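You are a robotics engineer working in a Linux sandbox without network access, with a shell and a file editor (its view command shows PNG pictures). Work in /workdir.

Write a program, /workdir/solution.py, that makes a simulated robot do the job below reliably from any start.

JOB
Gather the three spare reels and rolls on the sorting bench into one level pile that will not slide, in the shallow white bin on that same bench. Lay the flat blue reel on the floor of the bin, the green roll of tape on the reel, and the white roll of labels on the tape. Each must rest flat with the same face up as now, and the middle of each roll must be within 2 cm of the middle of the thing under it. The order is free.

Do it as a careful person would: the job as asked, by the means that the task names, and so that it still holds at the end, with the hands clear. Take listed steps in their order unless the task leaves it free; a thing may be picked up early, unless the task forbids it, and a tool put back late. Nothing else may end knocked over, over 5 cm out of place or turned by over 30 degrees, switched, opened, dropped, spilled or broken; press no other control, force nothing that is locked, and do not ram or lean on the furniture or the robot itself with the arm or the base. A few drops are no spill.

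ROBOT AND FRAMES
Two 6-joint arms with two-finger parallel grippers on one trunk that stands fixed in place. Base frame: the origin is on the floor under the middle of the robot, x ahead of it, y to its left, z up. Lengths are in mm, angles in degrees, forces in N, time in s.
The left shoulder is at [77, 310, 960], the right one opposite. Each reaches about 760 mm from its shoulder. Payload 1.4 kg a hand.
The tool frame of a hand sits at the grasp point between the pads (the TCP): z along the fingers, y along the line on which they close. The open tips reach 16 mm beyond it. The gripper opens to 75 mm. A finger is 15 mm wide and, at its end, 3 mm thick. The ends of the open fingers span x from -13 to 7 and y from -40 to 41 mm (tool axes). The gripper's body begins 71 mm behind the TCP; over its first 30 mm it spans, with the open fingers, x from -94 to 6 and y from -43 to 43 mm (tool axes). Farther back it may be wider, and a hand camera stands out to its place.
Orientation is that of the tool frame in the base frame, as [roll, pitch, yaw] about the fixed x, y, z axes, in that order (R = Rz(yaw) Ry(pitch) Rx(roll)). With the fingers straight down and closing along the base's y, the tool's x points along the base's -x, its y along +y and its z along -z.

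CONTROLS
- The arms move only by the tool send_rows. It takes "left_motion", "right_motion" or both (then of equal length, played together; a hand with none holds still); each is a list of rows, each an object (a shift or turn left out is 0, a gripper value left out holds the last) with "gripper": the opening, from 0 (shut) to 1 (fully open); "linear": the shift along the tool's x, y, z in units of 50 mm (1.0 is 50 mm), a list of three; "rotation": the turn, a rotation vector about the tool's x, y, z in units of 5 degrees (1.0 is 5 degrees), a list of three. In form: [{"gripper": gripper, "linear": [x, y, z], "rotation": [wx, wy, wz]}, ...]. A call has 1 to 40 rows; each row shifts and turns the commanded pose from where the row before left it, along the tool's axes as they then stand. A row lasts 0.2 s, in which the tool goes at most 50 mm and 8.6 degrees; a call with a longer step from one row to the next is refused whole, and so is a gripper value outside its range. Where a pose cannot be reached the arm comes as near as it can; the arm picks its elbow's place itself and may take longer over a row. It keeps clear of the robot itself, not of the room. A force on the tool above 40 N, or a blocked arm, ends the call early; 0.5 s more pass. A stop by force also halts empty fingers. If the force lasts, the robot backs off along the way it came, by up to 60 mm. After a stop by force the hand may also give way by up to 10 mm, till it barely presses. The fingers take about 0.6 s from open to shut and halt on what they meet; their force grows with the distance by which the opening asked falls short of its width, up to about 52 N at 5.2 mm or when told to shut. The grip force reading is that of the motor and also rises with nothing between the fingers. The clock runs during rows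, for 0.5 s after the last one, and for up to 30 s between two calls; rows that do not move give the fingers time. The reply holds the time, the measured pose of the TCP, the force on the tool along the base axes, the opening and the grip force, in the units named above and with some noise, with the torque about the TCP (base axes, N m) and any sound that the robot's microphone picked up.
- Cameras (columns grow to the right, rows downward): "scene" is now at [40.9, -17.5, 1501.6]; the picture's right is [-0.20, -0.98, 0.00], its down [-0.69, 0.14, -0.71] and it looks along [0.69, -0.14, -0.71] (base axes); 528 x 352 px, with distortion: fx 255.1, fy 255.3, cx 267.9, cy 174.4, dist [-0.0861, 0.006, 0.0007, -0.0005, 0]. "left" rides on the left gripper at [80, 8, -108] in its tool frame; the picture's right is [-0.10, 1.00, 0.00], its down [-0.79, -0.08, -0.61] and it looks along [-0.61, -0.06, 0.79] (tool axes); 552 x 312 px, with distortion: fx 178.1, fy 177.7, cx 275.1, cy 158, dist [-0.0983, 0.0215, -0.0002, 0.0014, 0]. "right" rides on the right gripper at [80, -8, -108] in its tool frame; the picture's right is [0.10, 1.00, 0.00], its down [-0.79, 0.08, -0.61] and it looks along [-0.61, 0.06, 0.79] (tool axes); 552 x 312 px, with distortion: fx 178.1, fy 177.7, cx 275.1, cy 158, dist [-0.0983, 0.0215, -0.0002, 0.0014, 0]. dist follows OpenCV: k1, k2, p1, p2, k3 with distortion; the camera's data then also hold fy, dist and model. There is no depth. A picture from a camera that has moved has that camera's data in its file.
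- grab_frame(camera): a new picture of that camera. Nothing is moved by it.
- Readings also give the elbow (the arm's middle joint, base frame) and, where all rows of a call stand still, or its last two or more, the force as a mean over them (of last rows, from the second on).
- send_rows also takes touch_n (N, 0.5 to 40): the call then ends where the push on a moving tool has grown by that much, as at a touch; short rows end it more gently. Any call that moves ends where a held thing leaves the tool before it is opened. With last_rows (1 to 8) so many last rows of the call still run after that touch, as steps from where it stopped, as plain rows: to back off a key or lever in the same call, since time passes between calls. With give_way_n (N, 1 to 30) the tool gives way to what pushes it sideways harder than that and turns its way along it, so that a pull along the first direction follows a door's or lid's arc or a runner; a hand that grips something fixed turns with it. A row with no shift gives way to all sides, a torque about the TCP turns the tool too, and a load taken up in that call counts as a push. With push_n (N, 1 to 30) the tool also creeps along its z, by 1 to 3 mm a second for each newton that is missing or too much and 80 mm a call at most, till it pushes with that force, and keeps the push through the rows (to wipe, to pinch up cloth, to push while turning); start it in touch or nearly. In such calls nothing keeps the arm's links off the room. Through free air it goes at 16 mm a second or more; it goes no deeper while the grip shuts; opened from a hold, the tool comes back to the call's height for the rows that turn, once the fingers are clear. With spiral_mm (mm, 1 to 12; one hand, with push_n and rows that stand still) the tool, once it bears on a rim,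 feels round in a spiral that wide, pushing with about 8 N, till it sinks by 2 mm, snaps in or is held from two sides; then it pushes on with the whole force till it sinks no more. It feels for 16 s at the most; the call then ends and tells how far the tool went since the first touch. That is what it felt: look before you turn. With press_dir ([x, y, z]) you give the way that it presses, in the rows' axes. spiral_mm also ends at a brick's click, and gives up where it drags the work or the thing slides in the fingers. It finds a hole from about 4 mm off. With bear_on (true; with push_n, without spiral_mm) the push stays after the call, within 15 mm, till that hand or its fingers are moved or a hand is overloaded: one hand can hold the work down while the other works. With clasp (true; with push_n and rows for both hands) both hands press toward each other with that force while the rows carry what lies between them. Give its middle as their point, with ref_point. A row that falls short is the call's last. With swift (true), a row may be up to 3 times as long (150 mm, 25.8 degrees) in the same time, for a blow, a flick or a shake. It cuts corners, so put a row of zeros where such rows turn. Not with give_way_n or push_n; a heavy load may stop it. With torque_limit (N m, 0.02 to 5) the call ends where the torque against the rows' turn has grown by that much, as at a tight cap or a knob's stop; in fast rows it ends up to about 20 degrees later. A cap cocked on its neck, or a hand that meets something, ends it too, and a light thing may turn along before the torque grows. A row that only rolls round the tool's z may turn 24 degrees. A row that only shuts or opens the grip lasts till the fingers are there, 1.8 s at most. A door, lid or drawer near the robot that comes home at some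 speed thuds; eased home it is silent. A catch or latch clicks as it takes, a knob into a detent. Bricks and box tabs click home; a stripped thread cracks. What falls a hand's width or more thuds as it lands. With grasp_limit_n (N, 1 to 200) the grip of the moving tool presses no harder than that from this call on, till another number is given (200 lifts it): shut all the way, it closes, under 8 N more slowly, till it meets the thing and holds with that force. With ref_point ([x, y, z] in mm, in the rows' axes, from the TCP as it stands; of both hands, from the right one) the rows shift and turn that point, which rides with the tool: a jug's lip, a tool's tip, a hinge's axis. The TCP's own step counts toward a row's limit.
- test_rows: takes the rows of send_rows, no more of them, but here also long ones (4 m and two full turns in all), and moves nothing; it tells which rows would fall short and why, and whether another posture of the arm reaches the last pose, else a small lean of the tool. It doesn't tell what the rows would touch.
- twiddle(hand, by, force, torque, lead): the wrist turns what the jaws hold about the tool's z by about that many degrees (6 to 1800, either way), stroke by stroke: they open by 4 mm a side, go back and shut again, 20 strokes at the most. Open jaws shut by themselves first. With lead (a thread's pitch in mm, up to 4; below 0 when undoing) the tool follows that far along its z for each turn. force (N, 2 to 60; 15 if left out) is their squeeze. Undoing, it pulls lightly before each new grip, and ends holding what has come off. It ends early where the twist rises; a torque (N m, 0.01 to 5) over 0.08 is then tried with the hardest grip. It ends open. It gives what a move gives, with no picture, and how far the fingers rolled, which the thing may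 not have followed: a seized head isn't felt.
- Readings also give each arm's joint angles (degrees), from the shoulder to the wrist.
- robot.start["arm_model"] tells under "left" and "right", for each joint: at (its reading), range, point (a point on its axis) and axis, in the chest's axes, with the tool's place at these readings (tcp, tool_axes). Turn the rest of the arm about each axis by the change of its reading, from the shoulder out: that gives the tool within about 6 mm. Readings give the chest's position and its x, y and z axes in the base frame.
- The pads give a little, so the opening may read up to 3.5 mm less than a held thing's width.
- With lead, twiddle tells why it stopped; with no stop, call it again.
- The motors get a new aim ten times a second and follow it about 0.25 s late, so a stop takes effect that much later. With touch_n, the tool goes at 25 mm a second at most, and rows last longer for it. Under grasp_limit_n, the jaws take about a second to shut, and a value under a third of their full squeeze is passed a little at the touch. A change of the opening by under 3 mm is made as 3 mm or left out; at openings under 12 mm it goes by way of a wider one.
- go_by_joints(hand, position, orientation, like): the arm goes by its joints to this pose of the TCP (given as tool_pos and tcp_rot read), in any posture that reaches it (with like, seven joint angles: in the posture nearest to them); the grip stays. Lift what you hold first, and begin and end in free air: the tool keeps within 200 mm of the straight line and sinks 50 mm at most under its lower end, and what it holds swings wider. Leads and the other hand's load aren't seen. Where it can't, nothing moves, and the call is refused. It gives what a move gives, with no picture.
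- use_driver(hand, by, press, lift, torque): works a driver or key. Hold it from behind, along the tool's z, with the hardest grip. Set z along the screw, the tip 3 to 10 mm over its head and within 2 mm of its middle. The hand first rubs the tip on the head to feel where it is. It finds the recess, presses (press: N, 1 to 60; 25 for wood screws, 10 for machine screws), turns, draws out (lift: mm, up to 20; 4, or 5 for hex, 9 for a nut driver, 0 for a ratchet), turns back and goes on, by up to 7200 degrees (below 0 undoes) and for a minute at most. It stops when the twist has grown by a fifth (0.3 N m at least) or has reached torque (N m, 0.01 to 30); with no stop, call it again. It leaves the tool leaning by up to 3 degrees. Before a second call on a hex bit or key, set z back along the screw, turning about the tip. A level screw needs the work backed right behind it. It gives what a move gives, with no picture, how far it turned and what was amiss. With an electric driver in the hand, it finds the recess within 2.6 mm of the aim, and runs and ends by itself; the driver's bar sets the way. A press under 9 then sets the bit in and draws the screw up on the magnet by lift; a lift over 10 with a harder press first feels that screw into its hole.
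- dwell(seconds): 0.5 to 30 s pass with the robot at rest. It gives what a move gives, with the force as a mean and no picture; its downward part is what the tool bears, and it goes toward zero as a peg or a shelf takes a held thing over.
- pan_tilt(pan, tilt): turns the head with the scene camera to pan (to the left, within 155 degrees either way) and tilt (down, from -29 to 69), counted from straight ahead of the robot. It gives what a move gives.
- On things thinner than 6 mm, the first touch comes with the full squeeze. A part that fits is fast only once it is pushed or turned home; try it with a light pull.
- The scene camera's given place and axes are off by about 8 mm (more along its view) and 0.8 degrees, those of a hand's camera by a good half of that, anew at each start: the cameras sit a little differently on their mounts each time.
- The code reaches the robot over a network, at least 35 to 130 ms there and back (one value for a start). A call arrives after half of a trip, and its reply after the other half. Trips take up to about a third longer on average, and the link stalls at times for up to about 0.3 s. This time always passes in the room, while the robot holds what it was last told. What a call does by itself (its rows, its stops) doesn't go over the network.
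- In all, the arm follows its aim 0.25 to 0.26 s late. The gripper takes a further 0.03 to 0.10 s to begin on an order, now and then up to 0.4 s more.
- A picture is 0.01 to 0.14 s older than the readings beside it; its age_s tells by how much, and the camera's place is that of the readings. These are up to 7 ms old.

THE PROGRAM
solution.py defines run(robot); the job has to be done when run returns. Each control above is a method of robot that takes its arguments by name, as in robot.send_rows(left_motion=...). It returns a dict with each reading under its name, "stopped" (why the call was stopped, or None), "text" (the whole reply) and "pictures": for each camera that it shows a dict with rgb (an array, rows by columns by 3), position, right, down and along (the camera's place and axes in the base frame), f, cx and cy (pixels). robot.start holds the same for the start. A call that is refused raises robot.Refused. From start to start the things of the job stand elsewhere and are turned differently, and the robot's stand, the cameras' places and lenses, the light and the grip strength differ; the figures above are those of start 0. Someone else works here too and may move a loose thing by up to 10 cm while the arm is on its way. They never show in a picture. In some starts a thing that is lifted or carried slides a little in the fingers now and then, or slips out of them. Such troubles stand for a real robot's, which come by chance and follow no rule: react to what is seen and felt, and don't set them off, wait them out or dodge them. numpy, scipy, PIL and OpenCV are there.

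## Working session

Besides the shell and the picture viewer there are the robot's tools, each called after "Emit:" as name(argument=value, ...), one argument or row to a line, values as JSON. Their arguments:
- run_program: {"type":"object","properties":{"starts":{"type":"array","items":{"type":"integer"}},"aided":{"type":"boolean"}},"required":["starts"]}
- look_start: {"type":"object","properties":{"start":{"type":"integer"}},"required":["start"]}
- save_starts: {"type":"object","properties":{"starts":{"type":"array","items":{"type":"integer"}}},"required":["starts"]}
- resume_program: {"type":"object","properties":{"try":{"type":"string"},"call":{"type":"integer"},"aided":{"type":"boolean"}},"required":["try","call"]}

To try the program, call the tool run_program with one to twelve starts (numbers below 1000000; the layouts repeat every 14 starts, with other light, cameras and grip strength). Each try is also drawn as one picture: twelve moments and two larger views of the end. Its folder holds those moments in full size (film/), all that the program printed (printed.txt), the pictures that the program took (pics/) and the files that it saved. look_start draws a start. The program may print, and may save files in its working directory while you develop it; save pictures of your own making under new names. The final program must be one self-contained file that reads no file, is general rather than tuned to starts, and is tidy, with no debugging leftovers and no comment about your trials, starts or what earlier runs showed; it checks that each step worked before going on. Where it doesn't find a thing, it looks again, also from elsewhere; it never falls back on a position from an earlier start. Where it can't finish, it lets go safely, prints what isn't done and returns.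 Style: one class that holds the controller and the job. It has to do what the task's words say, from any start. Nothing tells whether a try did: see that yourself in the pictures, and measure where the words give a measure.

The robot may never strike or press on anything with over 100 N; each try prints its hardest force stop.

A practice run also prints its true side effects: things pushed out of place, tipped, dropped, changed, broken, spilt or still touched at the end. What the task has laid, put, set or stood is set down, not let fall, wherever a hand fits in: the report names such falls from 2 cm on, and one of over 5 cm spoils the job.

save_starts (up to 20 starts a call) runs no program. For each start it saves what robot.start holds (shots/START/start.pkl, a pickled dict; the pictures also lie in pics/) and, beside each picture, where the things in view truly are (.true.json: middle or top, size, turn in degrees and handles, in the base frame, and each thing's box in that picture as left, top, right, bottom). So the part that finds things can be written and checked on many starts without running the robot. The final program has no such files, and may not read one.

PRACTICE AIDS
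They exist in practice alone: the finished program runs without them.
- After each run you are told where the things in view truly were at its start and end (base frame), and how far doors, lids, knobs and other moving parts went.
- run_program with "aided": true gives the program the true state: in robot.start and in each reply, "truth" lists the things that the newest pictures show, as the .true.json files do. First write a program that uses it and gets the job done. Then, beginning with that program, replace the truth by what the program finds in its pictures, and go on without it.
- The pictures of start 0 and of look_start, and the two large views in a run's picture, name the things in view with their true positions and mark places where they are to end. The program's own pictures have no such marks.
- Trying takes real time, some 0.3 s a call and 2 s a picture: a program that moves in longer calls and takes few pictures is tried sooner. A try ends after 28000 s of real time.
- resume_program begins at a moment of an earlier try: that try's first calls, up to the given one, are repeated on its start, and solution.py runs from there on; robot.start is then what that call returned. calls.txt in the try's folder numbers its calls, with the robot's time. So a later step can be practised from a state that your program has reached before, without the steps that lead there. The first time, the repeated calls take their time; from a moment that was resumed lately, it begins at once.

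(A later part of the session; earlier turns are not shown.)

```bash
cd /workdir; wc -l dev/part1.py dev/part2.py dev/tail.py; cat dev/part2.py
```

```text
  499 dev/part1.py
  579 dev/part2.py
   75 dev/tail.py
 1153 total


class Piler:
    """The controller and the job.

    Places on the bench are kept in the head camera's frame; drift[hand] turns them into that hand's frame.
    A step that fails raises RuntimeError, after which the bench is surveyed anew.
    """

    def __init__(self, robot):
        self.robot = robot
        self.reading = robot.start
        self.sag = {hand: np.eye(3) for hand in SIDE}  # the tool's true axes in those that are read
        self.mount = {hand: np.zeros(3) for hand in SIDE}  # the hand camera's offset from its given place
        self.drift = {hand: np.zeros(3) for hand in SIDE}
        self.overview = None  # the head's last view of the bench
        self.fixtures = None
        self.bin = None
        self.site = np.zeros(3)  # of the pile, from the bin's middle
        self.tops = {}  # the middle of each thing's top
        self.pile = []
        self.load = None  # what a hand holds, and how

    # ------------------------------------------------------------ moving

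    def read_axes(self, hand):
        return Rotation.from_euler("xyz", self.reading[hand + "_tcp_rot"], degrees=True).as_matrix()

    def pose(self, hand):
        """The TCP's position and the tool's true axes."""
        return np.array(self.reading[hand + "_tool_pos"]), self.read_axes(hand) @ self.sag[hand]

    def stretch(self, hand, position, axes):
        return stretch(hand, position, axes @ self.sag[hand].T)

    def within_reach(self, hand, position, axes):
        """The pose, drawn toward the arm as far as is needed to reach it with a bent elbow."""
        bearing, distance, height = to_polar(hand, position)
        for nearer in np.arange(distance, 200, -4.0):
            point = from_polar(hand, bearing, nearer, height)
            if self.stretch(hand, point, axes) < EASY_STRETCH:
                return point, axes
        return position, axes

    def gap(self, hand):
        return self.reading[hand + "_finger_gap"]

    def bears(self, hand):
        """Whether the hand presses down on something, by more than the joints' friction can feign."""
        return self.reading[hand + "_contact_force"][2] > 11

    def send(self, hand, rows, **options):
        """Play rows, and check that they ran through and that the load is still held."""
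        self.reading = self.robot.send_rows(**{hand + "_motion": rows}, **options)
        if self.load and self.gap(self.load.hand) < 2 * THINGS[self.load.kind].radius - 16:
            kind, self.load = self.load.kind, None
            raise RuntimeError(f"the {THINGS[kind].name} slipped out of the fingers")
        if self.reading["stopped"]:
            raise RuntimeError(f"the {hand} arm was stopped: {self.reading['stopped']}")

    def move(self, hand, *goals, step=30.0):
        """Go through poses. The rows start from the measured pose, so each move takes out the last one's error."""
        rows, (position, axes), sag = [], self.pose(hand), self.sag[hand]
        for goal in goals:
            for next_position, next_axes in sweep(hand, (position, axes), goal, step):
                rotation = Rotation.from_matrix(sag @ axes.T @ next_axes @ sag.T).as_rotvec(degrees=True)
                rows.append({"linear": (sag @ axes.T @ (next_position - position) / 50).tolist(),
                             "rotation": (rotation / 5).tolist()})
                position, axes = next_position, next_axes
        rows.append({"linear": [0, 0, 0]})
        for first in range(0, len(rows), 40):
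            self.send(hand, rows[first:first + 40])

    def settle(self, hand, position, axes, tolerance, step=15.0):
        """Move until the pose reads within a tolerance along, across and above the tool's heading."""
        for _ in range(5):
            self.move(hand, (position, axes), step=step)
            if self.bears(hand) or np.all(np.abs(heading_frame(axes) @ (self.pose(hand)[0] - position)) <= tolerance):
                return

    def rise(self, hand, height):
        """Go up till the TCP reads about as high as asked."""
        position, axes = self.pose(hand)
        for _ in range(4):
            if self.pose(hand)[0][2] < height - 6:
                self.move(hand, self.within_reach(hand, np.append(position[:2], height), axes), step=20.0)

    def lower(self, hand, position, axes):
        """Sink toward a pose till the hand is held up. Returns how high above the pose it rests.

        The joints' friction also stalls the hand, so a stall that comes early has to stand a deeper command.
        """
        self.settle(hand, position + 16 * UP, axes, (3.5, 3.5, 7))
        height, press, sinking = self.pose(hand)[0][2] - position[2], 0.0, False
        while height > -30 and press < (3 if sinking and height < 10 else 14):
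            self.move(hand, (self.pose(hand)[0] - 5 * UP, self.pose(hand)[1]))
            sunk = position[2] + height - self.pose(hand)[0][2]
            height -= sunk
            press, sinking = (press + 5 - sunk, sinking) if sunk < 1.5 else (0.0, True)
        if press > 7:
            self.move(hand, (self.pose(hand)[0] + (press - 3) * UP, self.pose(hand)[1]))
        return height

    def travel(self, hand, position, axes):
        """Go up, across and down, no higher than it takes to clear everything on the way."""
        start, start_axes = self.pose(hand)
        body = hand_points(OPENING)
        if self.load:
            body = np.vstack([body, self.load.centre + rim_points(self.load.kind) @ self.load.axes.T])
        for height in np.arange(min(start[2], position[2]), 1080, 8.0):
            first, last = (self.within_reach(hand, np.append(point[:2], max(point[2], height)), frame)
                           for point, frame in ((start, start_axes), (position, axes)))
            way = [first] + sweep(hand, first, last, 15.0)
            points = np.vstack([point - self.drift[hand] + body @ frame.T for point, frame in way])
            if points[:, 2].min() > BENCH + 24 and self.clearance(points, self.tops) > 22:
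                break
        self.rise(hand, first[0][2])
        self.move(hand, last, self.within_reach(hand, position, axes), step=25.0 if self.load else 40.0)

    def open(self, hand):
        self.load = None
        self.send(hand, [{"gripper": 1.0}, {}])

    def park(self, hand):
        """Take a hand up and aside, out of the head camera's view."""
        bearing = 70 * SIDE[hand]
        goal = from_polar(hand, bearing, 270.0, 1040.0)
        if np.linalg.norm(self.pose(hand)[0] - goal) > 30:
            self.rise(hand, 1010.0)
            self.move(hand, (goal, attitude(bearing, 20)), step=40.0)

    # ------------------------------------------------------------ seeing

    def hand_view(self, hand, calibrate=False):
        """A hand's picture, placed by the fingers in it and by the tool's true axes."""
        view = make_view(self.robot.grab_frame(camera=hand)["pictures"][hand])
        position, axes = self.pose(hand)
        as_read = self.read_axes(hand)
        view.origin, view.axes = (view.origin - position) @ as_read, view.axes @ as_read
        if calibrate:
            fingers = find_fingers(view, self.gap(hand))
            if fingers.quality > 0.6:
                self.mount[hand] = -fingers.centre
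        view.origin = view.origin + self.mount[hand]
        for side in (1, -1):
            hide(view, finger_points(self.gap(hand), side))
        view.origin, view.axes = position + axes @ view.origin, view.axes @ axes.T
        return view

    def level_by(self, hand, view, fit):
        """Learn the arm's sag from something that lies level, right the view, and return where the thing then is."""
        position, axes = self.pose(hand)
        righting = turn_between(fit.axes[:, 2], UP)
        self.sag[hand] = self.read_axes(hand).T @ righting @ axes
        view.origin, view.axes = position + righting @ (view.origin - position), view.axes @ righting.T
        return position + righting @ (fit.centre - position)

    def sight(self, hand, view, kind, top, leeway):
        """Find a thing that lies flat about an expected top, in the hand's frame."""
        fit = find_near(view, kind, top, leeway)
        if fit.quality < 0.45:
            raise RuntimeError(f"the {THINGS[kind].name} is not where it was")
        if angle_between(fit.axes[:, 2], UP) > 9:
            raise RuntimeError(f"the {THINGS[kind].name} does not lie flat")
        return self.level_by(hand, view, fit)

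    def track(self, hand, kind, top):
        """Measure again, from close by, a thing that was just sighted. In the bin a wall may hide it."""
        view = self.hand_view(hand)
        fit = fit_outline(view, partial(round_outline, kind), top, np.eye(3), [4, 4, 4, 1, 1, 0.1], 6.0)
        if fit.quality < 0.2 and not self.in_bin(top):
            raise RuntimeError(f"the {THINGS[kind].name} has moved")
        return self.level_by(hand, view, fit) if fit.quality > 0.45 else top

    def measure_load(self, view):
        """Find how the held thing sits in the fingers now, and mark what it hides."""
        load = self.load
        position, axes = self.pose(load.hand)
        fit = find_held(view, load.kind, position + axes @ load.centre, axes @ load.axes)
        if fit.quality > 0.5:
            load.centre, load.axes = (fit.centre - position) @ axes, axes.T @ fit.axes
        hide(view, position + (load.centre + rim_points(load.kind) @ load.axes.T) @ axes.T)

    def align_to_bin(self, hand, view):
        """Take the hand's drift from the bin's outline in its view. Returns whether the bin shows well enough."""
        yaw = np.degrees(np.arctan2(self.bin.axes[1, 0], self.bin.axes[0, 0]))
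        middle = np.append(self.bin.centre[:2], BENCH + BIN.height)
        expected = middle + self.drift[hand]
        guesses = [(expected, yaw), spot_bin(view, expected, 40.0, yaw + np.array([-4, 0, 4]))]
        fits = [fit_outline(view, bin_outline, point, turn(angle * UP), [15, 15, 6, 1.5, 1.5, 4], 14.0)
                for point, angle in guesses]
        fit = max(fits, key=lambda fit: fit.quality - apart(fit.centre, expected) / 200)
        if fit.quality > 0.7:
            self.drift[hand] = fit.centre - middle
        return fit.quality > 0.7

    def sight_goal(self, hand, view, kind):
        """Where the held thing's top is to come in the pile, in the hand's frame."""
        expected = self.goal(kind) + self.drift[hand]
        if self.pile:
            rise, under = THINGS[kind].height * UP, self.tops[self.pile[-1]]
            goal = self.sight(hand, view, self.pile[-1], expected - rise, 45.0) + rise
            self.drift[hand] = goal - rise - under
            self.align_to_bin(hand, view)
            under[:2] = (goal - self.drift[hand])[:2]
        elif self.align_to_bin(hand, view):
            goal = self.goal(kind) + self.drift[hand]
        else:
            raise RuntimeError("the white bin is not where it was")
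        if apart(goal, expected) > 30:
            self.drift[hand] = np.zeros(3)
            raise RuntimeError("the white bin has moved")
        return goal

    def survey(self):
        """Find the bin, the pile, the loose things and whatever else stands on the bench."""
        for pan, tilt in ((0, 52), (20, 48), (-20, 56)):
            self.reading = self.robot.pan_tilt(pan=pan, tilt=tilt)
            view = make_view(self.robot.grab_frame(camera="scene")["pictures"]["scene"])
            found = find_bin(view)
            if found:
                self.take_stock(view, found)
                if len(self.tops) == len(ORDER):
                    return
        if self.bin is None:
            raise RuntimeError("the white bin is not to be seen")

    def take_stock(self, view, found):
        """Note all that a view of the head shows, in which the bin was found."""
        self.tops = {kind: self.tops[kind] + (found.centre - self.bin.centre) * [1, 1, 0] for kind in self.pile}
        self.bin = found
        while self.pile and self.shows_loose(view, self.pile[-1]):
            del self.tops[self.pile.pop()]
        for kind in self.missing():
            self.locate(view, kind, HEAD_SPREAD)
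        hide(view, bin_points(self.bin))
        for kind, top in self.tops.items():
            hide(view, top + rim_points(kind))
        self.overview, self.fixtures = view, map_fixtures(view)

    def shows_loose(self, view, kind):
        """Whether a thing of the pile is gone from its place and lies elsewhere."""
        top = self.tops[kind]
        return (not find_far(view, kind, top - 25, top + 25, top[2], HEAD_SPREAD)
                and bool(find_far(view, kind, MAP_LOW, MAP_HIGH, BENCH + THINGS[kind].height, HEAD_SPREAD)))

    def locate(self, view, kind, spread):
        """Note where a loose thing lies: on the pile, on the bin's floor or on the bench."""
        goal = self.goal(kind)
        fits = find_far(view, kind, goal - 30, goal + 30, goal[2], spread)
        fits = fits or find_far(view, kind, MAP_LOW, MAP_HIGH, BENCH + THINGS[kind].height, spread)
        if fits:
            self.tops[kind] = self.resting(kind, max(fits, key=lambda fit: fit.quality).centre)

    def search(self, kind):
        """Look with the hands' cameras for a thing that the head does not see."""
        for hand, inward in product(SIDE, (0, 25, 50)):
            bearing = -SIDE[hand] * inward
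            self.park(OTHER[hand])
            self.travel(hand, from_polar(hand, bearing, 430.0, 1010.0), attitude(bearing, 15))
            self.locate(self.hand_view(hand, calibrate=True), kind, HAND_SPREAD)
            if kind in self.tops:
                hide(self.overview, self.tops[kind] + rim_points(kind) * [1.9, 1.9, 1])
                self.fixtures.low = map_fixtures(self.overview).low
                return
        raise RuntimeError(f"the {THINGS[kind].name} is not to be seen")

    # ------------------------------------------------------------ planning

    def in_bin(self, point):
        return beyond_rim(self.bin, point) < 0

    def resting(self, kind, point):
        """The top of a thing that stands at a point: on the pile, on the bin's floor or on the bench."""
        if self.pile and apart(point, self.tops[self.pile[-1]]) < 35:
            return np.append(point[:2], self.tops[self.pile[-1]][2] + THINGS[kind].height)
        return np.append(point[:2], BENCH + THINGS[kind].height + BIN.floor * self.in_bin(point))

    def clearance(self, points, tops):
        """Least distance from points to the fixtures, the bin's walls and the given things."""
        cells = map_cells(points)
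        solids = [(self.fixtures.tall[cells], BENCH + TALL), (self.fixtures.low[cells], BENCH + LOW),
                  (np.abs(beyond_rim(self.bin, points) + BIN.wall / 2) - BIN.wall / 2, BENCH + BIN.height)]
        solids += [(apart(points, top) - THINGS[kind].radius, top[2]) for kind, top in tops.items()]
        return min(np.hypot(np.maximum(beside, 0), np.maximum(points[:, 2] - height, 0)).min()
< truncated 2 characters >                 for beside, height in solids)

    def neighbours(self, kind, top):
        """The other things that rise above the foot of one."""
        foot = top[2] - THINGS[kind].height
        return {other: at for other, at in self.tops.items() if other != kind and at[2] > foot + 8}

    def grasps(self, kind, top, run_up=0.0):
        """The cheapest way to hold a thing at a place for each hand and tilt: {(hand, tilt): (cost, heading)}."""
        body, others, best = hand_points(OPENING), self.neighbours(kind, top), {}
        rise = max(BENCH + BIN.height + 20 + THINGS[kind].height - top[2], 20) if self.in_bin(top) else 0
        for hand, tilt, swing in product(SIDE, TILTS, SWINGS):
            cost = 0.5 * (tilt / 15) ** 2 + (swing / 30) ** 2
            if cost >= best.get((hand, tilt), (np.inf,))[0]:
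                continue
            heading = to_polar(hand, top + self.drift[hand])[0] + swing
            axes = attitude(heading, tilt)
            position = grasp_position(kind, top, axes)
            span = max(self.stretch(hand, position + self.drift[hand] + shift, axes)
                       for shift in (0, rise * (UP - ahead(heading) / 6)))
            if span > FULL_STRETCH:
                continue
            points = position + body @ axes.T
            room = self.clearance(np.vstack([points, points - run_up * ahead(heading)]), others)
            cost += strain(room, span)
            if room > 4 and cost < best.get((hand, tilt), (np.inf,))[0]:
                best[hand, tilt] = (cost, heading)
        return best

    def site_cost(self, point, first):
        """How hard it is to build the pile at a point of the bin's floor, from a given thing on."""
        heights = BENCH + BIN.floor + np.cumsum([THINGS[kind].height for kind in ORDER])
        return sum(least(self.grasps(kind, np.append(point[:2], z))) for kind, z in list(zip(ORDER, heights))[first:])

    def choose_site(self):
        """Choose where the pile is to stand: in the bin's middle, unless the hands get there badly."""
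        if self.site_cost(self.bin.centre, 0) < 20:
            self.site = np.zeros(3)
        else:
            self.site = min((self.bin.axes @ [x, y, 0] for x in (0, -35, 35) for y in (0, -14, 14)),
                            key=lambda site: self.site_cost(self.bin.centre + site, 0) + np.linalg.norm(site) / 8)

    def goal(self, kind):
        """Where a thing's top is to be in the pile."""
        return self.resting(kind, self.tops[self.pile[-1]] if self.pile else self.bin.centre + self.site)

    def in_place(self, kind, top):
        """Whether a thing lies true on the pile; the first may lie anywhere in the bin where it can be built on."""
        goal = self.goal(kind)
        if abs(top[2] - goal[2]) > 10:
            return False
        return apart(top, goal) < 13 or not self.pile and self.in_bin(top) and self.site_cost(top, 1) < 60

    def free_spots(self, kind):
        """Places on the bench, between the arms, where a thing can be put down for a while."""
        grid = level_grid((360, -240), (620, 260), BENCH + THINGS[kind].height, 40.0).reshape(-1, 3)
        return [top for top in grid if self.fixtures.edge[map_cells(top)] > 70 and not self.in_bin(top)
                and self.clearance(top + rim_points(kind), self.neighbours(kind, top)) > 30]

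    def pinches(self, kind, hand, heading, track):
        """Ways to pinch a thing short of its middle and follow a track with it: [(cost, tilt, short)]."""
        top, body, ways = self.tops[kind], hand_points(OPENING), []
        for tilt, short in product(TILTS[-4:], range(4, 21, 4)):
            axes = attitude(heading, tilt)
            position = grasp_position(kind, top, axes, short)
            span = self.stretch(hand, position + self.drift[hand], axes)
            if span < FULL_STRETCH + 5:
                room = self.clearance(np.vstack(position + track + body @ axes.T), self.neighbours(kind, top))
                if room > 4:
                    ways.append(((short / 6) ** 2 + strain(room, span), tilt, short))
        return ways

    def draws(self, kind):
        """Plans that draw a thing over the bench to where it can be lifted."""
        top, plans = self.tops[kind], []
        for hand, swing, length in product(SIDE, range(-60, 61, 10), (45, 65, 90)):
            heading = to_polar(hand, top + self.drift[hand])[0] + swing
            track = np.linspace(0, -length, 6)[:, None, None] * ahead(heading)
            end, swept = top + track[-1, 0], np.vstack(top + track + rim_points(kind))
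            if self.fixtures.edge[map_cells(end)] < 50 or self.clearance(swept, self.neighbours(kind, top)) < 5:
                continue
            ways = self.pinches(kind, hand, heading, track)
            if ways:
                cost, tilt, short = min(ways)
                cost += (swing / 30) ** 2 + least(self.grasps(kind, end, THINGS[kind].run_up))
                plans.append(SimpleNamespace(cost=cost, hand=hand, tilt=tilt, take=heading, short=short, top=end))
        return plans

    def plan(self, kind):
        """A thing's next move, if it has one: to the pile, or first to a spot from where it gets there more easily."""
        def carries(source, target, top, further=0.0):
            return [SimpleNamespace(cost=source[key][0] + target[key][0] + further, hand=key[0], tilt=key[1],
                                    take=source[key][1], short=0, put=target[key][1], top=top, last=not further)
                    for key in source if key in target]

        run_up = THINGS[kind].run_up
        here, there = self.grasps(kind, self.tops[kind], run_up), self.grasps(kind, self.goal(kind))
        plans = carries(here, there, self.goal(kind))
        if here and min((plan.cost for plan in plans), default=np.inf) > 12:
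            for top in self.free_spots(kind):
                between = self.grasps(kind, top, run_up)
                onward = [plan.cost for plan in carries(between, there, top)]
                if onward:
                    plans += carries(here, between, top, min(onward) + 4 + apart(top, self.tops[kind]) / 200)
        if there and not plans:
            plans = self.draws(kind)
        return min(plans, key=lambda plan: plan.cost, default=None)

    # ------------------------------------------------------------ handling

    def look_from_above(self, hand, kind, top, heading, tilt):
        """Go to where the hand's camera sees a thing whole. Returns the view and its top in the hand's frame."""
        axes = attitude(heading, tilt)
        position = grasp_position(kind, top, axes) + (65 + tilt) * UP - tilt * ahead(heading)
        while self.clearance(position - self.drift[hand] + hand_points(OPENING) @ axes.T, self.tops) < 12:
            position = position + 10 * UP
        self.travel(hand, position, axes)
        view = self.hand_view(hand, calibrate=True)
        return view, self.sight(hand, view, kind, top, 45.0)

    def approach(self, kind):
        """Plan a move and look at the thing with the hand that is to take it; with no plan, with the nearer hand."""
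        plan = self.plan(kind)
        for _ in range(3):
            if plan:
                hand, heading, tilt = plan.hand, plan.take, plan.tilt
            else:
                hand = min(SIDE, key=lambda hand: apart(ARM_AXIS[hand], self.tops[kind][:2]))
                heading, tilt = to_polar(hand, self.tops[kind])[0], 45
            self.park(OTHER[hand])
            _, top = self.look_from_above(hand, kind, self.tops[kind] + self.drift[hand], heading, tilt)
            if apart(top, self.tops[kind]) < 30:
                self.drift[hand] = top - self.tops[kind]
            else:
                self.tops[kind] = self.resting(kind, top - self.drift[hand])
            plan = self.plan(kind)
            if not plan:
                break
            if plan.hand == hand:
                return plan, top
        raise RuntimeError(f"the {THINGS[kind].name} cannot be brought to its place")

    def pick(self, kind, plan, top):
        """Come down short of a thing, slide the fingers forward round it and close them."""
        def aim(offset):
            return grasp_position(kind, top, axes, plan.short) + offset

        hand, axes = plan.hand, attitude(plan.take, plan.tilt)
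        back = -max(THINGS[kind].run_up - plan.short, 0) * ahead(plan.take)
        self.travel(hand, aim(back + 45 * UP), axes)
        sighted, top = top, self.sight(hand, self.hand_view(hand), kind, top, 25.0)
        if apart(sighted, top) > 15:
            raise RuntimeError(f"the {THINGS[kind].name} has moved")
        for offset, tolerance in ((back + 25 * UP, (6, 2.5, 8)), (back, (5, 1.0, 3)), (0, (3.5, 1.5, 3))):
            for _ in range(3):
                self.settle(hand, aim(offset), axes, tolerance)
                if self.bears(hand):
                    raise RuntimeError(f"the {hand} hand has come down on something")
                top = self.track(hand, kind, top)
                if np.all(np.abs(heading_frame(axes) @ (aim(offset) - self.pose(hand)[0])) < 1.4 * np.array(tolerance)):
                    break
        self.send(hand, [{"gripper": 0.0}, {}], grasp_limit_n=SQUEEZE)
        if not -12 < self.gap(hand) - 2 * THINGS[kind].radius < 2:
            raise RuntimeError(f"the fingers did not close on the {THINGS[kind].name}")
        position, axes = self.pose(hand)
        self.load = SimpleNamespace(kind=kind, hand=hand, origin=top, heading=plan.take, tilt=plan.tilt,
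                                    centre=(top - position) @ axes * [1, 0, 1], axes=axes.T)

    def draw(self, kind, plan, top):
        """Slide a far thing toward the arm."""
        self.pick(kind, plan, top)
        position, axes = self.pose(plan.hand)
        shift = plan.top - self.tops.pop(kind)
        self.move(plan.hand, (position + shift + 2 * UP, axes), step=10.0)
        self.let_go()
        self.inspect(kind, plan, top + shift, plan.take)

    def load_pose(self, top, heading):
        """The pose that brings the held thing's top to a point, level or, at the end of the arm's reach, nearly so."""
        axes = attitude(heading, self.load.tilt)
        lean = Rotation.from_matrix(turn_between(axes @ self.load.axes[:, 2], UP)).as_rotvec(degrees=True)
        level = turn(lean * min(1, 8 / max(np.linalg.norm(lean), 1e-6))) @ axes
        for extra in (0, 2, 4, 6):
            axes = level @ turn([0, -extra, 0])
            position = top - axes @ self.load.centre
            if self.stretch(self.load.hand, position, axes) < FULL_STRETCH:
                break
        return position, axes

    def set_down(self, top, heading, anyhow=False):
        """Lower the held thing till it rests with its top at about a point, and let go."""
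        hand = self.load.hand
        position, axes = self.load_pose(top - CREEP * ahead(to_polar(hand, top)[0]), heading)
        self.move(hand, self.within_reach(hand, np.append(position[:2], self.pose(hand)[0][2]), axes))
        if abs(self.lower(hand, position, axes)) > 14 and not anyhow:
            raise RuntimeError(f"the {THINGS[self.load.kind].name} did not come to rest at the right height")
        self.let_go()

    def let_go(self):
        hand = self.load.hand
        self.open(hand)
        self.rise(hand, self.pose(hand)[0][2] + 35)

    def inspect(self, kind, plan, expected, heading):
        """Measure where a thing has come to lie; in the bin, against the bin in the same picture."""
        self.tops[kind] = plan.top
        view, top = self.look_from_above(plan.hand, kind, expected, heading, plan.tilt)
        if self.in_bin(plan.top):
            self.align_to_bin(plan.hand, view)
        self.tops[kind] = self.resting(kind, top - self.drift[plan.hand])
        return top - self.drift[plan.hand]

    def carry(self, kind, plan, top):
        """Take a thing to the pile, or to a spot on its way there, and check how it lies."""
        hand = plan.hand
        self.pick(kind, plan, top)
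        del self.tops[kind]
        target = plan.top + self.drift[hand]
        if not plan.last:
            stand_off = 30 * UP
        elif self.pile:
            stand_off = (30 + plan.tilt) * UP
        else:
            stand_off = (BIN.height + 25) * UP - 45 * ahead(plan.put)
        self.travel(hand, *self.load_pose(target + stand_off, plan.put))
        view = self.hand_view(hand)
        self.measure_load(view)
        if plan.last:
            target = self.sight_goal(hand, view, kind)
        self.set_down(target, plan.put, anyhow=not plan.last)
        if self.in_place(kind, self.inspect(kind, plan, target, plan.put)):
            self.pile.append(kind)

    def recover(self):
        """Put back what is held, open the hands and take them away."""
        if self.load:
            load = self.load
            self.travel(load.hand, *self.load_pose(load.origin + 25 * UP, load.heading))
            self.set_down(load.origin, load.heading, anyhow=True)
        for hand in SIDE:
            if self.gap(hand) < OPENING - 2:
                self.open(hand)
            self.park(hand)

    # ------------------------------------------------------------ the job

    def advance(self, kind):
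        """Bring a thing one step nearer to its place in the pile."""
        if kind not in self.tops:
            self.search(kind)
        if not self.pile:
            self.choose_site()
        top = self.tops[kind]
        if self.in_place(kind, top) and not self.grasps(kind, top, THINGS[kind].run_up):
            self.pile.append(kind)
        else:
            plan, top = self.approach(kind)
            (self.draw if plan.short else self.carry)(kind, plan, top)

    def missing(self):
        """The things that are not in the pile yet."""
        return ORDER[len(self.pile):]

    def build(self):
        """Add the missing things to the pile, from the bottom up."""
        for _ in range(MOST_MOVES):
            if self.missing():
                self.advance(self.missing()[0])

    def attempt(self, step):
        """Whether a step goes through."""
        try:
            step()
        except (RuntimeError, self.robot.Refused) as trouble:
            print(f"Trouble: {trouble}.")
            return False
        return True

    def work(self):
        """Survey the bench and pile what is missing, till a survey finds the pile whole."""
        for _ in range(MOST_ROUNDS):
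            if self.attempt(self.recover) and self.attempt(self.survey):
                if not self.missing():
                    break
                self.attempt(self.build)
        for _ in range(3):
            if self.attempt(self.recover):
                break
        names = ", ".join(THINGS[kind].name for kind in self.missing())
        print(f"Not piled in the white bin: {names}." if names else "The pile is in the white bin.")


def run(robot):
    Piler(robot).work()
```

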